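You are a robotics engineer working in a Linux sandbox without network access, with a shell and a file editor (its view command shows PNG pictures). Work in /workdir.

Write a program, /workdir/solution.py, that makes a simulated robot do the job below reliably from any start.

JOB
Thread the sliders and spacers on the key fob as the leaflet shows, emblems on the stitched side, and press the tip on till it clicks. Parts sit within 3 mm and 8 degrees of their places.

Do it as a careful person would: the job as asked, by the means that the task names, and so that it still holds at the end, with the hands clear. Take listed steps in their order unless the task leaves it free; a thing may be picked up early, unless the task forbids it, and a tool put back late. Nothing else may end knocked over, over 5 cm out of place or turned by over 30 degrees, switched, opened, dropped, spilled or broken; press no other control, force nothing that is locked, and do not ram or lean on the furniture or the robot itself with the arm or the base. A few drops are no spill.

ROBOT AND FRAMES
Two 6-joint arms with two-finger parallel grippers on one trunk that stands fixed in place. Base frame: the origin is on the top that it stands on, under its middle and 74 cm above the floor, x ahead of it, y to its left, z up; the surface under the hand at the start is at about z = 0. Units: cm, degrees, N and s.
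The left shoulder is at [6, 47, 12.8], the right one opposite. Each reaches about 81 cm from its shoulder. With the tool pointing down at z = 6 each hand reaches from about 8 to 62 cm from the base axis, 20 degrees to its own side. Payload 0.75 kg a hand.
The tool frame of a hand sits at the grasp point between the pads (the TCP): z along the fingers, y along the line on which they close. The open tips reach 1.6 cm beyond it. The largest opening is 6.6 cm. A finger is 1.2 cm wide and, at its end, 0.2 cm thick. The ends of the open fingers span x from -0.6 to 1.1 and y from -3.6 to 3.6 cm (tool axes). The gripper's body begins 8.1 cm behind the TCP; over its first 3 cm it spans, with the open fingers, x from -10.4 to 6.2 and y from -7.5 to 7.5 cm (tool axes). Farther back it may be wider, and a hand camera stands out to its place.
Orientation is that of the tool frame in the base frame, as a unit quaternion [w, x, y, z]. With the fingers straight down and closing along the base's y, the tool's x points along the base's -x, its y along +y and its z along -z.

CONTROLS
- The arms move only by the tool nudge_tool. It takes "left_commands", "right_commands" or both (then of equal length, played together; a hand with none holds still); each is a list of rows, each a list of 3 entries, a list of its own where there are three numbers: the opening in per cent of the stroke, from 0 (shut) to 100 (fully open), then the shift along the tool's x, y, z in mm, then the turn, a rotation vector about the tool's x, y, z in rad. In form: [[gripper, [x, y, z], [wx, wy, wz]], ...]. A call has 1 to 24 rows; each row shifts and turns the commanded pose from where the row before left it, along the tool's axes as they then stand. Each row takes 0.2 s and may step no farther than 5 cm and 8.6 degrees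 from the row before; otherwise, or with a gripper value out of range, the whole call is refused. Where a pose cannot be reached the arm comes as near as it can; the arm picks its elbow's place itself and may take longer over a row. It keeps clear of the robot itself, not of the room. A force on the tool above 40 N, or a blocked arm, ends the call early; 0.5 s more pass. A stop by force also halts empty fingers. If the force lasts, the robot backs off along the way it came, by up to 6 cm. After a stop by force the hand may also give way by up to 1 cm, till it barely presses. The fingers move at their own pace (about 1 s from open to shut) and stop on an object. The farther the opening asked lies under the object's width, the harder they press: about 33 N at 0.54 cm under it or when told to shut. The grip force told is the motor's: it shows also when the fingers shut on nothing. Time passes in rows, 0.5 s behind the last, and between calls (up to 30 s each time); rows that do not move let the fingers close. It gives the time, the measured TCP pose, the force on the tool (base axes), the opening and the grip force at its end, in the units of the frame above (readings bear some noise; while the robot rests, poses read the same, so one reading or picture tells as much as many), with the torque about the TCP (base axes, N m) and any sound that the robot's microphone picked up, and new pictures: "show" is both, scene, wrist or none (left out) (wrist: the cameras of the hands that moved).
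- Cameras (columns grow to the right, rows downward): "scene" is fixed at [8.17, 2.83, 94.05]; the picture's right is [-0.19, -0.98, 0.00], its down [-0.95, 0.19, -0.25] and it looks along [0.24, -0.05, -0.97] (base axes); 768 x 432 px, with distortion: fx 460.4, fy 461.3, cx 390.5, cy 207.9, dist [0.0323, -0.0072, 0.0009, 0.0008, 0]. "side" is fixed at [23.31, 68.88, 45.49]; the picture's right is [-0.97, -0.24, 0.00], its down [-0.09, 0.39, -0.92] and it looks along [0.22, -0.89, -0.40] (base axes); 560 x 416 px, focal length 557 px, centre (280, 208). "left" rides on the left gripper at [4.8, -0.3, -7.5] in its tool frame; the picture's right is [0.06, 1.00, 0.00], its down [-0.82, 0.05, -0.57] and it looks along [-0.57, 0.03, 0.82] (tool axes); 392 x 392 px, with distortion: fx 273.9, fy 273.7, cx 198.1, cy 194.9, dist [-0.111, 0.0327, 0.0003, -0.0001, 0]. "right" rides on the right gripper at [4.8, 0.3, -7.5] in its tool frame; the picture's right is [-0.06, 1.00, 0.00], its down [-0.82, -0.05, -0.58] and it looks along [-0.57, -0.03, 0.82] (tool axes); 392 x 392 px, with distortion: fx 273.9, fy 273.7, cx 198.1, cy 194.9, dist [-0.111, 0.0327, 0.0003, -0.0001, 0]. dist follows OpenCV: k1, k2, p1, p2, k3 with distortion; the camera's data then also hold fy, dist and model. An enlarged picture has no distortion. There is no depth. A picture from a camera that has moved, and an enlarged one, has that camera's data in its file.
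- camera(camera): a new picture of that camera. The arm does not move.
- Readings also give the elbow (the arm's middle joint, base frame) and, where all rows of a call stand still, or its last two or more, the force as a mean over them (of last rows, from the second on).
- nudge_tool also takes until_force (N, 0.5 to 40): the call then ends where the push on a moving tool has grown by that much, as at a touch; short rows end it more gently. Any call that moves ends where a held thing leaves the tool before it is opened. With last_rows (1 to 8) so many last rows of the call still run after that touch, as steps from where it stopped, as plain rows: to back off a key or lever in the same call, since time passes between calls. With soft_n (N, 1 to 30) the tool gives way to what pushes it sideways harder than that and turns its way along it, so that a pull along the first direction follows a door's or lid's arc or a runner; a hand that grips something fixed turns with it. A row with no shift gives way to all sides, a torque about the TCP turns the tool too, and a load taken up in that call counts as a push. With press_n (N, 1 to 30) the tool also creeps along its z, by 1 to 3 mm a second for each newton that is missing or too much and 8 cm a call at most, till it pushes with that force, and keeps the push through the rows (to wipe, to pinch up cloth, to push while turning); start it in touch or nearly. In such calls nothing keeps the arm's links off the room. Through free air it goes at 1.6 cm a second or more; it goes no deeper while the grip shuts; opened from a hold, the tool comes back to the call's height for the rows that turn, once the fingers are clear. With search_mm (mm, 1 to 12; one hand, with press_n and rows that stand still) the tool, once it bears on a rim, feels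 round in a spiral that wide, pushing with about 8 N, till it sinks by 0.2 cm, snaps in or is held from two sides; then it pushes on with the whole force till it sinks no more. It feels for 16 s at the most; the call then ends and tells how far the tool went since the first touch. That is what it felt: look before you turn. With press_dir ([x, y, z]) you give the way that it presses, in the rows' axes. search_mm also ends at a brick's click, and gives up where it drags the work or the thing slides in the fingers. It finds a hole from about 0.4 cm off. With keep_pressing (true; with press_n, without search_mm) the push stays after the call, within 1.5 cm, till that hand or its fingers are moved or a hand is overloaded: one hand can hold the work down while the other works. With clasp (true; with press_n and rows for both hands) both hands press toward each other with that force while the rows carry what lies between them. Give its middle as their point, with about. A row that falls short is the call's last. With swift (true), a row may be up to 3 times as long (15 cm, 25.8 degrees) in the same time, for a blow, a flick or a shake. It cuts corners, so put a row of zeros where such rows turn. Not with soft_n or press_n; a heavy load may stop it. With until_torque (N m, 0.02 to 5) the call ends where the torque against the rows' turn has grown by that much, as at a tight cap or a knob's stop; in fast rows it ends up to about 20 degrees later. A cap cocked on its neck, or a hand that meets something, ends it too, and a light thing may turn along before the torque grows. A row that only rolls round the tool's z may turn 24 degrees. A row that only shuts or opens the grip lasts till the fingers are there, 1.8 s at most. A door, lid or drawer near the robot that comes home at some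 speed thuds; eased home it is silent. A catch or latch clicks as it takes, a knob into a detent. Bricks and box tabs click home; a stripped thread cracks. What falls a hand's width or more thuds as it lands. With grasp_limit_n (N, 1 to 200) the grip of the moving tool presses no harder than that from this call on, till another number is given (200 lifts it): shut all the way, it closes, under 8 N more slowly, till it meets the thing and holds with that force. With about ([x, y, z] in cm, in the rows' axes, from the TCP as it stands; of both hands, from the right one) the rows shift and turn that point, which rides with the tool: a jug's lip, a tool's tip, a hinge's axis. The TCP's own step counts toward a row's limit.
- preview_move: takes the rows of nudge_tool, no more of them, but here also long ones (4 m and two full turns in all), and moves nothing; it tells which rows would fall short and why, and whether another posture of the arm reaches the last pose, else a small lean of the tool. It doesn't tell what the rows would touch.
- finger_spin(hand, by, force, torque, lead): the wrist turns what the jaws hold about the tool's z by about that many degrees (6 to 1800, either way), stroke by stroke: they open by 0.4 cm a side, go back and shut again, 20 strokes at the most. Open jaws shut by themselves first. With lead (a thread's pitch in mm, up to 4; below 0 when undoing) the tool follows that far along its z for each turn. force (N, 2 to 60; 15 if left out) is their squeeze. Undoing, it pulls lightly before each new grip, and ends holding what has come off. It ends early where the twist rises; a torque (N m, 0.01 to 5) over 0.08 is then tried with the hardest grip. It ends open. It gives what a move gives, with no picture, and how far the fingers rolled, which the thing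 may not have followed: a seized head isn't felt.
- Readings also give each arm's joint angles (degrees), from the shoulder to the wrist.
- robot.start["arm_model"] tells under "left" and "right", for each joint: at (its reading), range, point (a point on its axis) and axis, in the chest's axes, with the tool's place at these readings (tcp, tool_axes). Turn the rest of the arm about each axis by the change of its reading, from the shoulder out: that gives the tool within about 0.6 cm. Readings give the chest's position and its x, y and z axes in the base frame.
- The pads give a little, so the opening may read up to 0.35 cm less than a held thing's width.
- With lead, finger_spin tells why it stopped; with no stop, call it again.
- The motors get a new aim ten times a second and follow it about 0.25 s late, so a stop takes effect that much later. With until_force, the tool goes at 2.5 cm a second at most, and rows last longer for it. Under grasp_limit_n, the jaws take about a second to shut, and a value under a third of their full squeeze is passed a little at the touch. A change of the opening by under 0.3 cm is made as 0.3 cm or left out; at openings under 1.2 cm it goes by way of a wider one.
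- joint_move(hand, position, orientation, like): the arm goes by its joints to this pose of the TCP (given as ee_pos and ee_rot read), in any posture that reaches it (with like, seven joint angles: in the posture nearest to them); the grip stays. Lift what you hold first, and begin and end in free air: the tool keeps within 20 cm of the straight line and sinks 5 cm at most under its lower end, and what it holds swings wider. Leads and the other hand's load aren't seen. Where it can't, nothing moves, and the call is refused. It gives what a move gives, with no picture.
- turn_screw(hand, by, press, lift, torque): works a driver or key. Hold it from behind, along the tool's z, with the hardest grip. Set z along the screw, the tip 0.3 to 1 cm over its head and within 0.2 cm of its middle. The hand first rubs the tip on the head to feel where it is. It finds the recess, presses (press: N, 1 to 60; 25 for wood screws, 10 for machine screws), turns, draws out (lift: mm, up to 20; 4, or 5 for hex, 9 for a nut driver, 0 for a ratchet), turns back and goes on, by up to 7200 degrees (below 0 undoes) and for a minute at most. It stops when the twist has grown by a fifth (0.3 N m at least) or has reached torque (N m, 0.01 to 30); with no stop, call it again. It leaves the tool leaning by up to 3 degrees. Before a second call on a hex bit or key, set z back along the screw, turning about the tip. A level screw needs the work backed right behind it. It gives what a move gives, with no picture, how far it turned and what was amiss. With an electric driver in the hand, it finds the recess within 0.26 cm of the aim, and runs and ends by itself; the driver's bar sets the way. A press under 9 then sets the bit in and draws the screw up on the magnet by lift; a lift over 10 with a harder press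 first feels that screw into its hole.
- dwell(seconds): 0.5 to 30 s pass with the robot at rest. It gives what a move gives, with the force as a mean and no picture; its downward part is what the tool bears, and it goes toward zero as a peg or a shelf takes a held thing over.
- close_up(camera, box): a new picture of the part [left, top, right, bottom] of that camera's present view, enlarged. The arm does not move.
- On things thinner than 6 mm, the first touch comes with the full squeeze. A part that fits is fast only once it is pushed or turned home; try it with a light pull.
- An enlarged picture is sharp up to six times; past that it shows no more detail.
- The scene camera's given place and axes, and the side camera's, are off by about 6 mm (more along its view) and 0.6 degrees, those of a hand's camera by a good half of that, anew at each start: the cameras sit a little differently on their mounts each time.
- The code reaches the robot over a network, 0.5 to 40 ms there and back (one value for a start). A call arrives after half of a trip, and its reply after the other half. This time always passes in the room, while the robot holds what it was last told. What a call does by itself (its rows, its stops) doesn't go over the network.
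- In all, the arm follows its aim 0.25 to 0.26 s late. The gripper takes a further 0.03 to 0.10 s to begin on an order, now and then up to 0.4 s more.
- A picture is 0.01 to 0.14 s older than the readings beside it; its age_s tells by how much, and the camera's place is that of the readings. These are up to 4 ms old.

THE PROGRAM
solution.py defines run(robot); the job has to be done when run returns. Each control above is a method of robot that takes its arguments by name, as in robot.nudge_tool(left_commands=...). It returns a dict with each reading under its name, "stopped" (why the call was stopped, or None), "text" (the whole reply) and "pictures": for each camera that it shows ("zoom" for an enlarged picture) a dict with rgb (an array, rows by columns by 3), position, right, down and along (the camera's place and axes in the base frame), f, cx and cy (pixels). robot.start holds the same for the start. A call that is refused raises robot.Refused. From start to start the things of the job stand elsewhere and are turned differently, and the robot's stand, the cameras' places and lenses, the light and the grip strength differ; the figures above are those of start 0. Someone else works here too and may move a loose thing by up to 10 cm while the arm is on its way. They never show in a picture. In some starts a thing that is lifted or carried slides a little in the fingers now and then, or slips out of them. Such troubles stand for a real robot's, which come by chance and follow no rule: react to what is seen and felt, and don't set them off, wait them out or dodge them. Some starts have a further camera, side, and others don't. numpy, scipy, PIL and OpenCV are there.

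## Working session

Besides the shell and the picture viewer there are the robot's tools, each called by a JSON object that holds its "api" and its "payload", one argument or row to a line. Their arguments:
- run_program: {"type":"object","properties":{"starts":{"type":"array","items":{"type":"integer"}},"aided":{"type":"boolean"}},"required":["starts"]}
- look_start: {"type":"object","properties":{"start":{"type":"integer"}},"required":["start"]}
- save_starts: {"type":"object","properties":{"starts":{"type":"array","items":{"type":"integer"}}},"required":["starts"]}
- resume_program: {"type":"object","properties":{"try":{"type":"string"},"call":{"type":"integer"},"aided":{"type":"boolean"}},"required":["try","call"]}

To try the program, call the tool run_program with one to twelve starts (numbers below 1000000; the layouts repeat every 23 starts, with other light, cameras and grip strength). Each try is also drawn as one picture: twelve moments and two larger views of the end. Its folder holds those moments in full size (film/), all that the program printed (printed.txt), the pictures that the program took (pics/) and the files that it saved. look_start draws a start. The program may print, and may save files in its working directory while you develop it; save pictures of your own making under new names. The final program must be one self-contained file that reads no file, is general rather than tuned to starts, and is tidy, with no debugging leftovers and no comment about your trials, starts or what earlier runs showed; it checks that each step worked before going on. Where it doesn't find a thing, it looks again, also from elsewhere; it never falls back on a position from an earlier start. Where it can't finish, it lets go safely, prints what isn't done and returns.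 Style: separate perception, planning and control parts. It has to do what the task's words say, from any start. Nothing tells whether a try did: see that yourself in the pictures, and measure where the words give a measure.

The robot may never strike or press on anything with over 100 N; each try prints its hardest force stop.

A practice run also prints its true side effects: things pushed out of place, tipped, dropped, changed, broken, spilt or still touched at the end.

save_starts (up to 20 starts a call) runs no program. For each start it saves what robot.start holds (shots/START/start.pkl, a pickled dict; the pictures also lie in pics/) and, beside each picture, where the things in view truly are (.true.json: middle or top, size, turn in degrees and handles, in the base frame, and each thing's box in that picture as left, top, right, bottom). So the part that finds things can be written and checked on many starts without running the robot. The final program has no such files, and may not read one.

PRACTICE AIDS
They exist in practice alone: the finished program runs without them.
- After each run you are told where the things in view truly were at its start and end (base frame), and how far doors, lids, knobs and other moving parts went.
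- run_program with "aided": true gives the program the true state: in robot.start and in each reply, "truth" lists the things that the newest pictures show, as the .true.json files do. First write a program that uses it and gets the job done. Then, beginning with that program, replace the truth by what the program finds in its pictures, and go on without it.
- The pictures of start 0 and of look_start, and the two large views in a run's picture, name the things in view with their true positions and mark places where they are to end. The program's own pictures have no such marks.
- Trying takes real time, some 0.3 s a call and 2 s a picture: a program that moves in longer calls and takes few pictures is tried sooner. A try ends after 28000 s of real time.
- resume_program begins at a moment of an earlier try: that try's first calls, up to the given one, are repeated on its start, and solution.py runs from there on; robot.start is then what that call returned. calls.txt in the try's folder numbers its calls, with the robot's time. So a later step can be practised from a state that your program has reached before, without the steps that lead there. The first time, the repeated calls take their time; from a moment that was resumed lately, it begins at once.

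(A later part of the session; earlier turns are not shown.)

```bash
cd /workdir && cat src/12_hand.py src/20_view.py src/21_survey.py
```

```text
# The hand, in the tool frame. PAD is the middle of the line on which the finger ends bear, and
# SIGHT is the direction in which the hand's camera sees it.
STROKE = 6.6
PAD = np.array([0.285, 0.0, 1.6])
SIGHT = unit(PAD - (4.8, 0, -7.5))
DOWN = np.diag([-1.0, 1.0, -1.0])
BODY_BOXES = [((3.2, 7.5, 1.6), (0, 0, -9.3)), ((1.5, 2.0, 1.5), (4.8, 0, -8.6)),
              ((4.1, 2.3, 2.2), (-7, 0, -11.3)), ((3.5, 3.5, 6.0), (0, 0, -16.5))]
BODY_SOLIDS = [Solid.around(box_corners(*box)) for box in BODY_BOXES]
BODY_POINTS = np.vstack([
    np.array(list(itertools.product(*(np.linspace(-side, side, int(side / 2) + 2) for side in half))))
    + centre for half, centre in BODY_BOXES])
FOREARM_RADIUS = 4.0


def finger_points(side, backs):
    """Points on a shut finger, at these distances behind its end."""
    return np.array([(x, side * y, PAD[2] - back) for back in backs
                     for x in np.linspace(-0.22 - 0.33 * back, 0.79 + 0.3 * back, 3)
                     for y in (0.094 * back, 0.16 + 0.45 * back)])


FINGER_BACKS = (0, 0.3, 0.6, 0.9, 1.2, 1.6, 2.0, 2.6, 3.4, 4.5, 6.0)
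FINGER_POINTS = np.vstack([finger_points(side, FINGER_BACKS) for side in (-1, 1)])
FINGER_TRAVEL = np.repeat([-Y / 2, Y / 2], len(FINGER_POINTS) // 2, axis=0)
FINGER_SOLIDS = {side: Solid.around(finger_points(side, (0, 6))) for side in (-1, 1)}


def finger_solids(pose, opening):
    return [solid.at(pose @ shift(y=side * opening / 2)) for side, solid in FINGER_SOLIDS.items()]


def finger_shape(opening):
    """The edges of the fingers that stand out against the table in the hand's own camera."""
    face, lines = unit(X - Z), []
    for side in (-1, 1):
        near, far, outer, far_back, outer_back = np.array([
            (0.79, -0.01, 1.6), (-0.22, -0.01, 1.6), (0.79, 0.14, 1.6),
            (-1.37, 0.32, -1.9), (1.11, 1.275, -0.4)]) * (1, side, 1) + side * opening / 2 * Y
        lines += [(start, end, face, face, 0.0, 1.0) for start, end in
                  ((near, far), (near, outer), (far, far_back), (outer, outer_back))]
    return Shape(lines)


# ======================================================================== perception

class View:
    """A picture without distortion, and the camera that took it."""

    def __init__(self, rgb, pose, focal, centre):
        self.rgb, self.pose, self.focal, self.centre = rgb, pose, focal, np.asarray(centre, float)

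    @classmethod
    def of(cls, picture):
        axes = np.array([picture["right"], picture["down"], picture["along"]]).T
        pose = frame(Rotation.from_matrix(axes).as_matrix(), picture["position"])
        return cls(picture["rgb"], pose, picture["f"], (picture["cx"] - 0.5, picture["cy"] - 0.5))

    @property
    def eye(self):
        return self.pose[:3, 3]

    @property
    def size(self):
        return np.array(self.rgb.shape[1::-1])

    @cached_property
    def tone(self):
        return cv2.GaussianBlur(np.sqrt(self.rgb.astype(np.float32) / 255), (0, 0), 0.7)

    @cached_property
    def grain(self):
        """The usual change of tone over two pixels where there is no edge."""
        change = np.linalg.norm(self.tone[::4, 2::4] - self.tone[::4, :-2:4], axis=2)
        return max(float(np.median(change[change > 0])), 0.003)

    def depth(self, points):
        return (points - self.eye) @ self.pose[:3, 2]

    def scale(self, point):
        """Pixels to the cm at this point."""
        return self.focal / self.depth(point)

    def project(self, points):
        local = (points - self.eye) @ self.pose[:3, :3]
        return local[..., :2] / np.maximum(local[..., 2:], 1e-3) * self.focal + self.centre

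    def rays(self, pixels):
        flat = (np.asarray(pixels, float) - self.centre) / self.focal
        return flat @ self.pose[:3, :2].T + self.pose[:3, 2]

    def at_height(self, pixels, height):
        rays = self.rays(pixels)
        return self.eye + rays * (height - self.eye[2]) / rays[..., 2:]

    def shows(self, pixels, margin=0):
        return np.all((pixels >= margin) & (pixels <= self.size - 1 - margin), axis=-1)

    def around(self, point, radius, scale):
        """The surroundings of a point as a view of their own, with so many pixels to the cm."""
        zoom = scale / self.scale(point)
        half = int(radius * scale)
        corner = self.project(point) - half / zoom
        source = max(int(2 * half / zoom), 1)
        patch = cv2.warpAffine(self.rgb, np.c_[np.eye(2), -corner], (source, source),
                               borderMode=cv2.BORDER_REPLICATE)
        zoom = 2 * half / source
        rgb = cv2.resize(patch, (2 * half, 2 * half), interpolation=cv2.INTER_AREA)
        return View(rgb, self.pose, self.focal * zoom, (self.centre - corner + 0.5) * zoom - 0.5)

    def sample(self, image, pixels):
        pixels = np.asarray(pixels, np.float32)
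        return cv2.remap(image, pixels, None, cv2.INTER_LINEAR, borderMode=cv2.BORDER_REPLICATE)


@dataclass
class Outline:
    """The points of a model's edges that a view shows."""
    pixels: np.ndarray
    normals: np.ndarray
    weights: np.ndarray
    lengths: np.ndarray
    slopes: np.ndarray


def outline(view, edges, pose, covers=(), margin=2):
    """Projects the edges. The slopes tell how a twist of the pose moves each across itself."""
    turn = pose[:3, :3]
    points = transform(pose, edges.points)
    faces = edges.faces @ turn.T
    sight = unit(points - view.eye)
    facing = -np.einsum("nkc,nc->nk", faces, sight)
    rim = facing.min(axis=1) < 0
    across = np.cross(edges.tangents @ turn.T, sight)
    spread = np.linalg.norm(across, axis=1)
    outward = unit(faces.sum(axis=1))
    across = unit(across) * np.where((across * outward).sum(axis=1) < 0, -1, 1)[:, None]
    points = points + edges.bevels[:, None] * np.where(rim[:, None], across, outward)
    pixels = view.project(points)
    shown = (facing.max(axis=1) > 0.12) & view.shows(pixels, margin)
    for cover in (*covers, *(solid.at(pose) for solid in edges.inside)):
        shown[shown] = ~cover.hides(points[shown], view.eye)
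    points, across = points[shown], across[shown]
    normals = across @ view.pose[:3, :2]
    gain = view.scale(points) / np.linalg.norm(normals, axis=1)
    blur = np.where(rim, 0, edges.bevels * view.scale(pose[:3, 3]))
    breadth = np.where(rim, 1, np.clip(facing.min(axis=1) / 0.5, 0.4, 1))
    breadth *= np.where(np.ptp(facing, axis=1) < 1e-6, breadth, 1)
    weights = edges.weights * spread * breadth / (1 + (blur / 2.2) ** 2)
    slopes = np.c_[across, np.cross(points - pose[:3, 3], across)] * gain[:, None]
    return Outline(pixels[shown], unit(normals), weights[shown], weights[shown] * edges.step, slopes)


def edge_profiles(view, line, steps):
    """How fast the tone changes across the outline, at these distances from it."""
    wider = np.r_[steps[0] - 1, steps[0] - 0.5, steps, steps[-1] + 0.5, steps[-1] + 1]
    spots = line.pixels[:, None] + wider[None, :, None] * line.normals[:, None]
    sideways = 1.5 * line.normals[:, None, ::-1] * (1, -1)
    tones = sum(view.sample(view.tone, spots + k * sideways) for k in (-1, 0, 1)) / 3
    return np.linalg.norm(tones[:, 4:] - tones[:, :-4], axis=2)


def find_edges(view, line, reach):
    """For each point of an outline, how far off the best edge lies and how sure it is."""
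    steps = np.arange(-np.ceil(reach) - 0.5, np.ceil(reach) + 0.6, 0.5)
    change = edge_profiles(view, line, steps)
    inner = change[:, 1:-1]
    peaks = (inner >= change[:, :-2]) & (inner >= change[:, 2:])
    merit = peaks * inner / (inner + 0.08) * np.exp(-(steps[1:-1] / reach) ** 2)
    best = merit.argmax(axis=1) + 1
    before, peak, after = (change[np.arange(len(best)), best + k] for k in (-1, 0, 1))
    offsets = steps[best] + 0.25 * (before - after) / np.minimum(before - 2 * peak + after, -1e-6)
    sureness = peak ** 2 / (peak ** 2 + (2 * view.grain + 0.008) ** 2) * (merit.max(axis=1) > 0)
    return offsets, sureness


@dataclass
class Fit:
    """A fitted pose, the length of the model's edges in view, the share of them that is matched,
    and the inverse covariance that they give to a twist of the pose."""
    pose: np.ndarray
    length: float = 0.0
    share: float = 0.0
    information: np.ndarray = 0.0

    @property
    def support(self):
        return self.length * (self.share - 0.4)

    @property
    def noise(self):
        return np.linalg.inv(self.information + np.diag(np.repeat([1.0, 0.3], 3) ** -2))


def fit(view, edges, pose, doubt, reach, covers=(), prior=None):
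    """Draws a model onto the edges of the picture that lie within so many cm of it.

    The doubt holds the standard deviations or the covariance of the prior pose, as a twist.
    """
    prior = pose if prior is None else prior
    stiffness = np.linalg.inv(doubt if np.ndim(doubt) == 2 else covariance(doubt))
    widest = max(reach * view.scale(pose[:3, 3]), 2.0)
    for reach in np.r_[np.geomspace(widest, 1.5, 6), 1.5]:
        line = outline(view, edges, pose, covers)
        if len(line.pixels) < 8:
            return Fit(pose)
        offsets, sureness = find_edges(view, line, reach)
        pull = stiffness @ twist_between(pose, prior)
        twist = np.zeros(6)
        for width in (1.0, 0.5, 0.3):
            errors = (offsets - line.slopes @ twist) / (width * reach)
            weighted = line.slopes.T * line.weights * sureness / (1 + errors ** 2) / (0.5 * reach) ** 2
            twist = np.linalg.solve(weighted @ line.slopes + stiffness, weighted @ offsets + pull)
        pose = nudged(pose, twist)
    return judge(view, edges, pose, covers)


def best_fit(view, edges, poses, doubt, reach, covers=(), prior=None):
    """The best of the fits that begin at these poses."""
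    fits = [fit(view, edges, pose, doubt, reach, covers, prior) for pose in poses]
    return max(fits, key=lambda found: found.support)


def jogged(pose, *ways):
    """The pose shifted by all combinations of minus one, zero or one times these vectors."""
    return [pose @ shift(*np.dot(signs, ways))
            for signs in itertools.product((0, -1, 1), repeat=len(ways))]


def judge(view, edges, pose, covers=()):
    """How well a model at this pose agrees with the picture."""
    line = outline(view, edges, pose, covers)
    if len(line.pixels) < 8:
        return Fit(pose)
    slack = 1.3 + 0.02 * view.scale(pose[:3, 3])
    offsets, sureness = find_edges(view, line, 1.5 * slack)
    matched = sureness * np.exp(-(offsets / slack) ** 4)
    information = (line.slopes.T * line.lengths * matched) @ line.slopes / (0.7 * slack) ** 2
    return Fit(pose, line.lengths.sum(), np.average(matched, weights=line.lengths), information)


def sharp_edges(view):
    """Thin lines, from 0 to 1, where the tone changes abruptly, and the angle across them."""
    slopes = np.array([cv2.Sobel(view.tone, -1, *order) / 4 for order in ((1, 0), (0, 1))])
    xx, yy, xy = ((slopes[i] * slopes[j]).sum(axis=2) for i, j in ((0, 0), (1, 1), (0, 1)))
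    strength = np.sqrt(xx + yy)
    angle = np.arctan2(2 * xy, xx - yy) / 2
    across = np.dstack([np.cos(angle), np.sin(angle)])
    grid = np.dstack(np.meshgrid(*map(np.arange, view.size)))
    beside = [view.sample(strength, grid + k * across) for k in (-3, -1, 1, 3)]
    rise = np.maximum(strength - np.minimum(beside[0], beside[3]), 0)
    return (strength >= np.maximum(beside[1], beside[2])) * rise ** 2 / (rise ** 2 + 0.04 ** 2), angle


class Matcher:
    """Slides outlines over the surroundings of a point to find where they lie on edges."""
    DIRECTIONS = 12

    def __init__(self, view, point, size, reach, scale=18):
        self.view = view.around(point, size + reach + 4 / scale, scale)
        self.reach = int(reach * scale)
        edges, angles = sharp_edges(self.view)
        maps = [2.7 * cv2.GaussianBlur(edges * np.cos(angles - np.float32(angle)) ** 12, (0, 0), 1.1)
                for angle in np.arange(self.DIRECTIONS) * np.pi / self.DIRECTIONS]
        self.windows = sliding_window_view(np.array(maps), (2 * self.reach + 1,) * 2, axis=(1, 2))

    def slide(self, edges, pose, covers=()):
        """The support of the best place for the model at its height, and its pose there."""
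        line = outline(self.view, edges, pose, covers, margin=self.reach + 1)
        directions = np.arctan2(line.normals[:, 1], line.normals[:, 0]) / np.pi * self.DIRECTIONS
        columns, rows = np.round(line.pixels).astype(int).T - self.reach
        windows = self.windows[np.round(directions).astype(int) % self.DIRECTIONS, rows, columns]
        support = np.tensordot(np.float32(line.lengths), windows, 1) - 0.15 * line.lengths.sum()
        best = np.unravel_index(support.argmax(), support.shape)
        pixel = self.view.project(pose[:3, 3]) + np.array(best[::-1]) - self.reach
        return support[best], frame(pose[:3, :3], self.view.at_height(pixel, pose[2, 3]))


FLAT_DOUBT = [1, 1, 0.03, 0.01, 0.01, 0.3]


def work_area(board):
    return transform(board, raised(rectangle(44, 70) + (2, 0), 0))


def upright(place, yaw):
    return frame(rotation(Z * yaw), place)


def find_large(view, shape, guess, size, reach):
    """Finds a large upright thing that stands within so many cm of a guess."""
    pose = guess
    for scale, reach, turns in ((1, reach, np.arange(-30, 31, 3)), (3, 4, np.arange(-3, 4))):
        matcher = Matcher(view, pose[:3, 3], size, reach, scale)
        tries = [matcher.slide(shape.coarse, pose @ spin(Z, turn * DEG)) for turn in turns]
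        pose = max(tries, key=lambda found: found[0])[1]
    return best_fit(view, shape.fine, jogged(pose, 0.6 * X, 0.6 * Y), [2, 2, 1.5, 0.01, 0.01, 0.1], 0.8)


def refit_board(view, board):
    return best_fit(view, BOARD.fine, jogged(board, 0.3 * X, 0.3 * Y, 1.0 * Z),
                    [1, 1, 1, 0.007, 0.007, 0.05], 0.25)


def levelled(view, board):
    """The view and the board moved together so that the board lies flat on the table."""
    flat = upright((*board[:2, 3], BOARD_TOP / 2), heading(board[:3, 0]))
    return View(view.rgb, flat @ inverse(board) @ view.pose, view.focal, view.centre), flat


def tile_boxes(view, area, zoom):
    """Boxes of the view that together cover an area, each to be enlarged by the zoom."""
    mask = np.zeros(view.rgb.shape[:2], np.uint8)
    cv2.fillConvexPoly(mask, np.int32(view.project(area)), 1)
    size = np.int32(view.size / zoom)
    boxes = []
    while mask.any():
        top = min(np.flatnonzero(mask.any(axis=1))[0] - 2, view.size[1] - size[1]).clip(0)
        used = np.flatnonzero(mask[top:top + size[1]].any(axis=0))
        for left in range(used[0] - 2, used[-1] + 1, size[0] - 4):
            left = np.clip(left, 0, view.size[0] - size[0])
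            boxes.append([int(side) for side in (left, top, left + size[0], top + size[1])])
        mask[:top + size[1] - 2 * (top + size[1] < view.size[1])] = 0
    return boxes


def stitched(overview, tiles):
    """One sharp view from the enlarged parts of an overview."""
    zoom = tiles[0].focal / overview.focal
    corners = np.vstack([overview.project(tile.eye + tile.rays([(0, 0), tile.size]))
                         for tile in tiles])
    low, high = corners.min(axis=0), corners.max(axis=0)
    rgb = np.zeros((*np.int32((high - low) * zoom)[::-1], 3), np.uint8)
    whole = View(rgb, overview.pose, tiles[0].focal, (overview.centre - low) * zoom)
    for piece in (overview, *tiles):
        ratio = whole.focal / piece.focal
        warp = np.c_[np.eye(2) * ratio, whole.centre - ratio * piece.centre]
        cv2.warpAffine(piece.rgb, warp, rgb.shape[1::-1], rgb, cv2.INTER_CUBIC, cv2.BORDER_TRANSPARENT)
    return whole
```

```bash
cd /workdir && cat src/22_parts.py src/23_tracking.py
```

```text
LEAST_MERIT = 1.5


def silhouette(view, points, margin=0.0):
    """A mask of what a body with these corners covers in the view, grown by so many cm."""
    mask = np.zeros(view.rgb.shape[:2], np.uint8)
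    hull = cv2.convexHull(np.int32(np.clip(view.project(points), -1e4, 1e4)))
    cv2.fillConvexPoly(mask, hull, 1)
    width = int(2 * abs(margin) * view.scale(points.mean(axis=0)))
    if width:
        cv2.polylines(mask, [hull], True, int(margin > 0), width)
    return mask > 0


def board_colour(view, bench):
    """The colour in which this camera shows the grey of the board."""
    grid = np.array(list(itertools.product(np.linspace(-0.45, 0.45, 30), repeat=2)))
    pixels = view.project(transform(bench.board, raised(grid * BOARD_SIZE[:2], BOARD_TOP / 2)))
    pixels = np.int32(pixels[view.shows(pixels)])
    colours = view.rgb[pixels[:, 1], pixels[:, 0]] + 1.0
    if len(colours) < 20:
        return np.ones(3)
    colours = colours[colours.sum(axis=1) >= np.median(colours.sum(axis=1))]
    return np.median(colours / colours.mean(axis=1, keepdims=True), axis=0)


def body_colour(view, solid, covers, grey):
    """Hue and saturation of the most colourful part of a body, which glare has spared."""
    centre = solid.corners.mean(axis=0)
    near = view.around(centre, 2.0, 28)
    rows, columns = np.nonzero(silhouette(near, solid.corners, -0.06))
    spots = near.eye + near.rays(np.c_[columns, rows]) * (near.depth(centre) - 0.5)
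    shown = np.ones(len(spots), bool)
    for cover in covers:
        shown &= ~cover.hides(spots, near.eye)
    if shown.sum() < 10:
        return 0.0, 0.0
    colours = near.rgb[rows[shown], columns[shown]].astype(np.float32)
    burnt = np.clip((colours.min(axis=1, keepdims=True) - 215) / 25, 0, 1)
    colours = colours / (grey + burnt * (1 - grey))
    vividness = np.ptp(colours, axis=1) / (colours.max(axis=1) + 60)
    colour = colours[vividness >= np.quantile(vividness, 0.9)].mean(axis=0)
    hue, saturation, _ = cv2.cvtColor(np.float32([[colour / 255]]), cv2.COLOR_RGB2HSV)[0, 0]
    return float(hue), float(saturation)


def colour_misfit(kind, colour):
    """From 0, for the colour of this kind, to 1."""
    hue, saturation = colour
    if kind.hue is None:
        return np.clip((saturation - 0.13) / 0.3, 0, 1)
    off = abs((hue - kind.hue + 180) % 360 - 180)
    return np.clip(max((off - 14 - 2 / (saturation + 0.05)) / 20, (0.3 - saturation) / 0.45), 0, 1)


def standing_turns(shape):
    """For each face that a shape may stand on, the turns that look different."""
    half, full = np.arange(0, 180, 10) * DEG, np.arange(0, 360, 10) * DEG
    rests = [(np.eye(3), full if shape is TIP else half),
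             (rotation(X * 90 * DEG), full if shape is TIP else half),
             (rotation(Y * 90 * DEG), half)]
    if shape is TIP:
        rests.append((rotation(Y * -90 * DEG), half))
    return [[rotation(Z * yaw) @ rest for yaw in yaws] for rest, yaws in rests]


def leaning_turns(shape, rim):
    """For each axis that may lie along the board's edge, the turns of a shape that leans on it."""
    quarters = range(0, 360 if shape is TIP else 180, 90)
    return [[rim[:3, :3] @ rotation(Y * (quarter + tilt) * DEG) @ rotation(Z * yaw * DEG)
             for tilt in range(15, 90, 12)]
            for quarter in quarters for yaw in (0, 90)]


def resting_poses(view, bench, shape, pixel, slack):
    """Groups of the poses in which a shape that is seen about this pixel may be at rest."""
    spot = view.at_height(pixel, 0.7)
    beyond = bench.beyond_board(spot)
    groups = []
    if bench.beyond_board(view.at_height(pixel, BOARD_TOP + 0.6)) < slack + 0.7:
        groups += [(turns, BOARD_TOP) for turns in standing_turns(shape)]
    if beyond > -slack:
        groups += [(turns, 0.0) for turns in standing_turns(shape)]
    if -slack < beyond < slack + 1.5:
        groups += [(turns, 0.0) for turns in leaning_turns(shape, bench.nearest_rim(spot))]
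    return [[frame(turn, view.at_height(pixel, floor - (shape.corners @ turn[2]).min()))
             for turn in turns] for turns, floor in groups]


def leans(pose):
    return np.abs(pose[2, :3]).max() < np.cos(11 * DEG)


def lies_low(shape, pose):
    """Whether a part stands on the table, not on the board."""
    return transform(pose, shape.corners)[:, 2].min() < BOARD_TOP / 2


def unrest(bench, shape, pose):
    """By how many cm a pose is at odds with what should hold the part up."""
    if not lies_low(shape, pose):
        return max(bench.beyond_board(pose[:3, 3]), 0) + 0.6 * leans(pose)
    clearance = bench.board_solid.distance(transform(pose, shape.coarse.points)).min()
    return abs(clearance) + 0.25 if leans(pose) else max(-clearance, 0)


def with_board(covers, bench, shape, pose):
    return [*covers, bench.board_solid] if lies_low(shape, pose) else covers


class Patch:
    """The surroundings of a spot in a view, with the edges there that are still unexplained."""
    SCALE = 28

    def __init__(self, view, bench, spot, radius, covers):
        self.view = view.around(spot, radius, self.SCALE)
        self.edges, _ = sharp_edges(self.view)
        self.edges[self.trace(BOARD.coarse, bench.board, (), 0.08)] *= 0.5
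        for cover in covers:
            self.edges[silhouette(self.view, cover.corners, 0.06)] = 0

    def trace(self, edges, pose, covers, width):
        """A mask of what lies within so many cm of a model's visible edges."""
        line = outline(self.view, edges, pose, covers, margin=-50)
        along = line.normals[:, ::-1] * (1, -1) * edges.step * self.SCALE / 2
        strokes = np.int32(np.stack([line.pixels - along, line.pixels + along], axis=1) * 16)
        mask = np.zeros(self.edges.shape, np.uint8)
        cv2.polylines(mask, list(strokes), False, 1, round(2 * width * self.SCALE) - 1, shift=4)
        return mask > 0

    def merit(self, shape, pose, covers):
        """The length of the edges that a model explains, less a share of those that it lacks."""
        explained = self.edges[self.trace(shape.fine, pose, covers, 0.08)].sum() / self.SCALE
        found = judge(self.view, shape.fine, pose, covers)
        return explained - 1.0 * found.length * (1 - found.share)


def emblem_share(view, kind, pose, covers):
    """How much of the emblem's outline is matched, or None if its face is not in sight."""
    found = judge(view, kind.emblem.fine, pose, covers)
    facing = unit(view.eye - pose[:3, 3]) @ pose[:3, 2]
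    whole = kind.emblem.fine.weights.sum() * kind.emblem.fine.step
    return found.share if facing > 0.25 and found.length > 0.3 * whole else None


def emblem_evidence(view, kind, pose, covers):
    """Positive where the view speaks for the emblem being toward z, negative for the other side."""
    if kind.figure is not None:
        for sign, side in ((1, pose), (-1, pose @ spin(X, np.pi))):
            share = emblem_share(view, kind, side, covers)
            if share is not None:
                return sign * (share - 0.4)
    return 0.0


@dataclass
class Sighting:
    """A reading of something seen as a part of some kind."""
    part: Part
    merit: float
    share: float


def rate(patch, bench, kind, found, covers, colour, slack):
    """Rates a fitted pose as one of this kind, with the emblem on the side that suits best."""
    covers = with_board(covers, bench, kind.shape, found.pose)
    part = Part(kind, found.pose)
    if kind.figure is not None:
        for pose in (found.pose, found.pose @ spin(X, np.pi)):
            if (emblem_share(patch.view, kind, pose, covers) or 0) > 0.7:
                part = Part(kind, pose, evidence=0.3)
    merit = patch.merit(kind.model if part.evidence else kind.shape, part.pose, covers)
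    merit -= 1.0 * (abs(part.pose[2, 2]) < 0.9) * (1 + (not lies_low(kind.shape, part.pose)))
    merit -= 8 * max(unrest(bench, kind.shape, part.pose) - slack, 0)
    return Sighting(part, merit - 8 * colour_misfit(kind, colour), found.share)


def agrees(kind, pose, expected):
    distance, angle = gap(kind.alike(pose, expected), expected)
    return distance < 1.5 and angle < 20 * DEG


def silhouette_gap(view, solid, point):
    """About how many cm beside the line of sight to a point a body lies."""
    hull = cv2.convexHull(np.float32(view.project(solid.corners)))
    return -cv2.pointPolygonTest(hull, tuple(view.project(point)), True) / view.scale(point)


def sight(view, bench, spot, reach, kinds, covers, doubt, grey, expected=None):
    """For each kind, the best reading of what is seen within so many cm of a spot."""
    covers = [cover for cover in covers if silhouette_gap(view, cover, spot) < reach + 2]
    matcher = Matcher(view, spot, 2.0, reach)
    patch = Patch(view, bench, spot, reach + 2.0, covers)
    slack = 0.15 + doubt[2]
    readings = {kind: [] for kind in kinds}
    for shape in dict.fromkeys(kind.shape for kind in kinds):
        groups = resting_poses(view, bench, shape, view.project(spot), reach)
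        for poses in groups + ([] if expected is None else [[expected]]):
            hiding = with_board(covers, bench, shape, poses[0])
            tries = sorted((matcher.slide(shape.coarse, pose, hiding) for pose in poses),
                           key=lambda found: -found[0])
            for _, pose in tries[:2]:
                if unrest(bench, shape, pose) > slack + 0.4:
                    continue
                spread = np.maximum(doubt, [0, 0, 0.1, 0.1, 0.1, 0]) if leans(pose) else doubt
                found = fit(patch.view, shape.fine, pose, spread, 0.15, hiding)
                colour = body_colour(patch.view, shape.solid.at(found.pose), hiding, grey)
                for kind in readings:
                    if kind.shape is shape and colour_misfit(kind, colour) < 1:
                        readings[kind].append(rate(patch, bench, kind, found, covers, colour, slack))

    def appeal(seen):
        usual = expected is not None and agrees(seen.part.kind, seen.part.pose, expected)
        return seen.merit + 1.5 * usual

    return {kind: max(found, key=appeal) for kind, found in readings.items() if found}


def cornerness(view, mask, scale):
    """High where, within the mask, edges run in more than one direction."""
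    slopes = np.array([cv2.Sobel(view.tone, -1, *order) / 8 for order in ((1, 0), (0, 1))])
    strength = (slopes ** 2).sum(axis=(0, 3))
    weight = mask * strength / (strength + 0.03 ** 2) ** 2
    xx, yy, xy = (cv2.GaussianBlur(weight * (slopes[i] * slopes[j]).sum(axis=2), (0, 0), 0.8 * scale)
                  for i, j in ((0, 0), (1, 1), (0, 1)))
    return (xx + yy - np.sqrt((xx - yy) ** 2 + 4 * xy ** 2)) / 2


def find_parts(view, bench, area, kinds, covers, doubt, grey):
    """Finds parts of these kinds, each at most once, in an area and away from the covers."""
    scale = 10
    centre = area.mean(axis=0)
    small = view.around(centre, np.linalg.norm(area - centre, axis=1).max(), scale)
    shown = view.at_height(rectangle(*view.size - 8) + view.size / 2, centre[2])
    mask = silhouette(small, area) & silhouette(small, shown)
    for cover in covers:
        mask &= ~silhouette(small, cover.corners, 0.4)
    covers, spots = list(covers), []
    for _ in range(len(kinds) + 10):
        corners = cornerness(small, mask, scale)
        peak = np.unravel_index(corners.argmax(), corners.shape)
        if corners[peak] < 0.02:
            break
        spot = small.at_height(peak[::-1], 1.5)
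        readings = sight(view, bench, spot, 1.7, LEAFLET_ORDER, covers, doubt, grey)
        best = max(readings.values(), key=lambda seen: seen.merit, default=None)
        if best and best.merit > LEAST_MERIT:
            spots.append(readings)
            covers.append(best.part.solid)
            mask &= ~silhouette(small, covers[-1].corners, 0.4)
        else:
            mask &= ~silhouette(small, box_corners(0.9, spot))
    merits = [[readings[kind].merit if kind in readings else 0.0 for readings in spots]
              + [LEAST_MERIT] * len(kinds) for kind in kinds]
    return [spots[column][kinds[row]].part
            for row, column in zip(*linear_sum_assignment(merits, maximize=True))
            if column < len(spots)]


def strap_guesses(view, bench):
    """Where the fob may lie, by the largest streaks of brown, as poses of the strap's middle."""
    small = view.around(bench.board[:3, 3], 42, 8)
    colours = np.float32(small.rgb / board_colour(view, bench) / 255)
    hue, saturation, _ = cv2.split(cv2.cvtColor(colours, cv2.COLOR_RGB2HSV))
    mask = (np.abs((hue - 12 + 180) % 360 - 180) < 45) & (saturation > 0.12)
    mask &= ~silhouette(small, LEAFLET.solid.at(bench.leaflet).corners, 1.0)
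    mask &= silhouette(small, bench.board_solid.corners, 6.0)
    mask = cv2.morphologyEx(np.uint8(mask), cv2.MORPH_CLOSE, np.ones((3, 3), np.uint8))
    _, labels, stats, _ = cv2.connectedComponentsWithStats(mask)
    guesses = []
    for label in 1 + np.argsort(-stats[1:, cv2.CC_STAT_AREA])[:2]:
        spots = small.at_height(np.argwhere(labels == label)[:, ::-1], BOARD_TOP + HEIGHT / 2)
        centre = spots.mean(axis=0)
        yaw = heading(np.linalg.svd(spots - centre, full_matrices=False)[2][0])
        guesses += [upright(centre, yaw), upright(centre, yaw + np.pi)]
    return guesses


def find_fob(view, bench):
    """Finds the fob, with what has been threaded on it, lying on the board."""
    shape = bench.load.fob
    middle = shift(STRAP_LENGTH / 2)
    searches = [(guess, 6, 4) for guess in strap_guesses(view, bench)]
    if bench.fob is not None:
        searches.append((upright((*(bench.fob @ middle)[:2, 3], BOARD_TOP + HEIGHT / 2),
                                 heading(bench.fob[:3, 0])), 45, 11))
    fits = [Fit(None)]
    for guess, turn, reach in searches:
        matcher = Matcher(view, guess[:3, 3], 13, reach, 8)
        tries = [matcher.slide(shape.coarse, guess @ spin(Z, angle * DEG) @ inverse(middle))
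                 for angle in np.arange(-turn, turn + 1, 1.5)]
        pose = max(tries, key=lambda found: found[0])[1]
        fits.append(best_fit(view, shape.fine, jogged(pose, 0.3 * X, 0.25 * Y),
                             [1, 1, 0.03, 0.005, 0.005, 0.1], 0.2))
    return max(fits, key=lambda found: found.support)


RESTING = np.array([0, 0, 0.03, 0.005, 0.005, 0])
LEANING = np.array([0, 0, 0.15, 0.1, 0.1, 0])


def spread_out(pose, *ways):
    """The pose shifted over a grid. Each way is a step and how many cm to go on either side."""
    lines = [np.outer(np.arange(-count, count + 1), step)
             for step, count in ((step, round(far / np.linalg.norm(step))) for step, far in ways)]
    return [pose @ shift(*sum(steps)) for steps in itertools.product(*lines)]


def promising(view, shape, poses, covers, reach, count):
    """The few among many poses at which most of a shape's edges have an edge within reach."""
    def promise(pose):
        line = outline(view, shape.coarse, pose, covers)
        if not len(line.pixels):
            return 0.0
        width = max(reach * view.scale(pose[:3, 3]), 2.0)
        offsets, sureness = find_edges(view, line, width)
        return line.lengths @ (sureness * np.exp(-(1.5 * offsets / width) ** 2) - 0.15)

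    return sorted(poses, key=promise)[-count:]


def find_fingers(view, opening):
    """Where the fingers are against their nominal place, in a view given in the tool frame."""
    shape = finger_shape(opening)
    poses = spread_out(np.eye(4), (0.2 * X, 0.8), (0.2 * Y, 0.8), (0.35 * Z, 0.7))
    return best_fit(view, shape.fine, promising(view, shape, poses, (), 0.18, 6),
                    np.repeat([0.6, 0.005], 3), 0.18)


def find_bench(view, bench, covers):
    """Fits all that lies on the bench as one, in the fob's frame, in a view whose pose is unsure."""
    shape, middle = bench.shape(), shift(FOB_LENGTH / 2)
    matcher = Matcher(view, (bench.fob @ middle)[:3, 3], 16, 4.5, 8)
    tries = [matcher.slide(shape.coarse, bench.fob @ middle @ shift(z=rise) @ spin(Z, turn * DEG)
                           @ inverse(middle), covers)
             for turn in range(-8, 9, 2) for rise in (-2, -1, 0, 1, 2)]
    poses = [pose for _, pose in sorted(tries, key=lambda found: -found[0])[:4]]
    doubt = np.repeat([2, 0.1], 3)
    first = best_fit(view, shape.coarse, poses, doubt, 0.9, covers)
    return best_fit(view, shape.fine, jogged(first.pose, 0.3 * X, 0.3 * Y), doubt, 0.3, covers)


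@dataclass
class Belief:
    """A pose, and the covariance of the twist by which it may be off."""
    pose: np.ndarray
    spread: np.ndarray

    @property
    def place(self):
        return self.pose[:3, 3]

    def doubt_along(self, direction):
        return np.sqrt(direction @ self.spread[:3, :3] @ direction)

    def loosened(self, doubt, pivot):
        return Belief(self.pose, self.spread + covariance(doubt, pivot, self.place))

    def surprise(self, found):
        twist = twist_between(self.pose, found.pose)
        return twist @ np.linalg.solve(self.spread + found.noise, twist)

    def updated(self, found):
        gain = self.spread @ np.linalg.inv(self.spread + found.noise)
        return Belief(nudged(self.pose, gain @ twist_between(self.pose, found.pose)),
                      self.spread - gain @ self.spread)


def track(view, shape, belief, covers):
    """Fits a shape about where it is believed to be."""
    step, prior = 0.2, belief.spread / 9
    ways = [(step * belief.pose[:3, :3].T @ axis, np.clip(3 * belief.doubt_along(axis), step, 1.6))
            for axis in view.pose[:3, :2].T]
    starts = promising(view, shape, spread_out(belief.pose, *ways), covers, 0.8 * step, 4)
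    fits = [fit(view, shape.fine, pose, prior, 0.8 * step, covers, belief.pose) for pose in starts]
    fits.append(fit(view, shape.fine, belief.pose, prior, 0.4 * step, covers))
    best = max(fits, key=lambda found: found.support - belief.surprise(found) / 6)
    return fit(view, shape.fine, best.pose, prior, 0.06, covers, belief.pose)


def slid(view, shape, pose, covers, offsets):
    """Of these offsets along x, the one with which a shape agrees best with the picture."""
    return max(offsets, key=lambda x: judge(view, shape.fine, pose @ shift(x), covers).support)


def measure_load(view, load, pose, covers, reach):
    """Amends a load and the fob's pose, whose pieces may each be off along the strap."""
    offsets = np.arange(-reach, reach, 0.04)
    moves = []
    for parts in (load.parts[-1:], load.parts[:-1]):
        if parts:
            stack = stack_shape(parts)
            moves.append(slid(view, stack, pose, covers, offsets))
            covers = [*covers, stack.solid.at(pose @ shift(moves[-1]))]
    at_fob = slid(view, HEAD if SILVER in load.kinds else NOSE, pose, covers, offsets)
    return (Load(load.kinds, load.bare + moves[0] - at_fob, max(load.gap + moves[-1] - moves[0], 0)),
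            pose @ shift(at_fob))


def part_share(view, part, fob, covers):
    """How much is matched of a part on the strap and of its emblem, whichever is less."""
    stack = stack_shape([part])
    shares = [judge(view, stack.fine, fob, covers).share]
    if part.kind.figure is not None:
        shares.append(judge(view, part.kind.emblem.fine, fob @ part.pose, covers).share)
    return min(shares)


def seated(shape, pose):
    """The nearest pose in which a shape stands flat on the board or the table, unless it leans."""
    if leans(pose):
        return pose
    up = max([*pose[:3, :3].T, *-pose[:3, :3].T], key=lambda axis: axis[2])
    turn = swing(up, Z) @ pose[:3, :3]
    floor = 0.0 if lies_low(shape, pose) else BOARD_TOP
    return frame(turn, (*pose[:2, 3], floor - (shape.corners @ turn[2]).min()))
```

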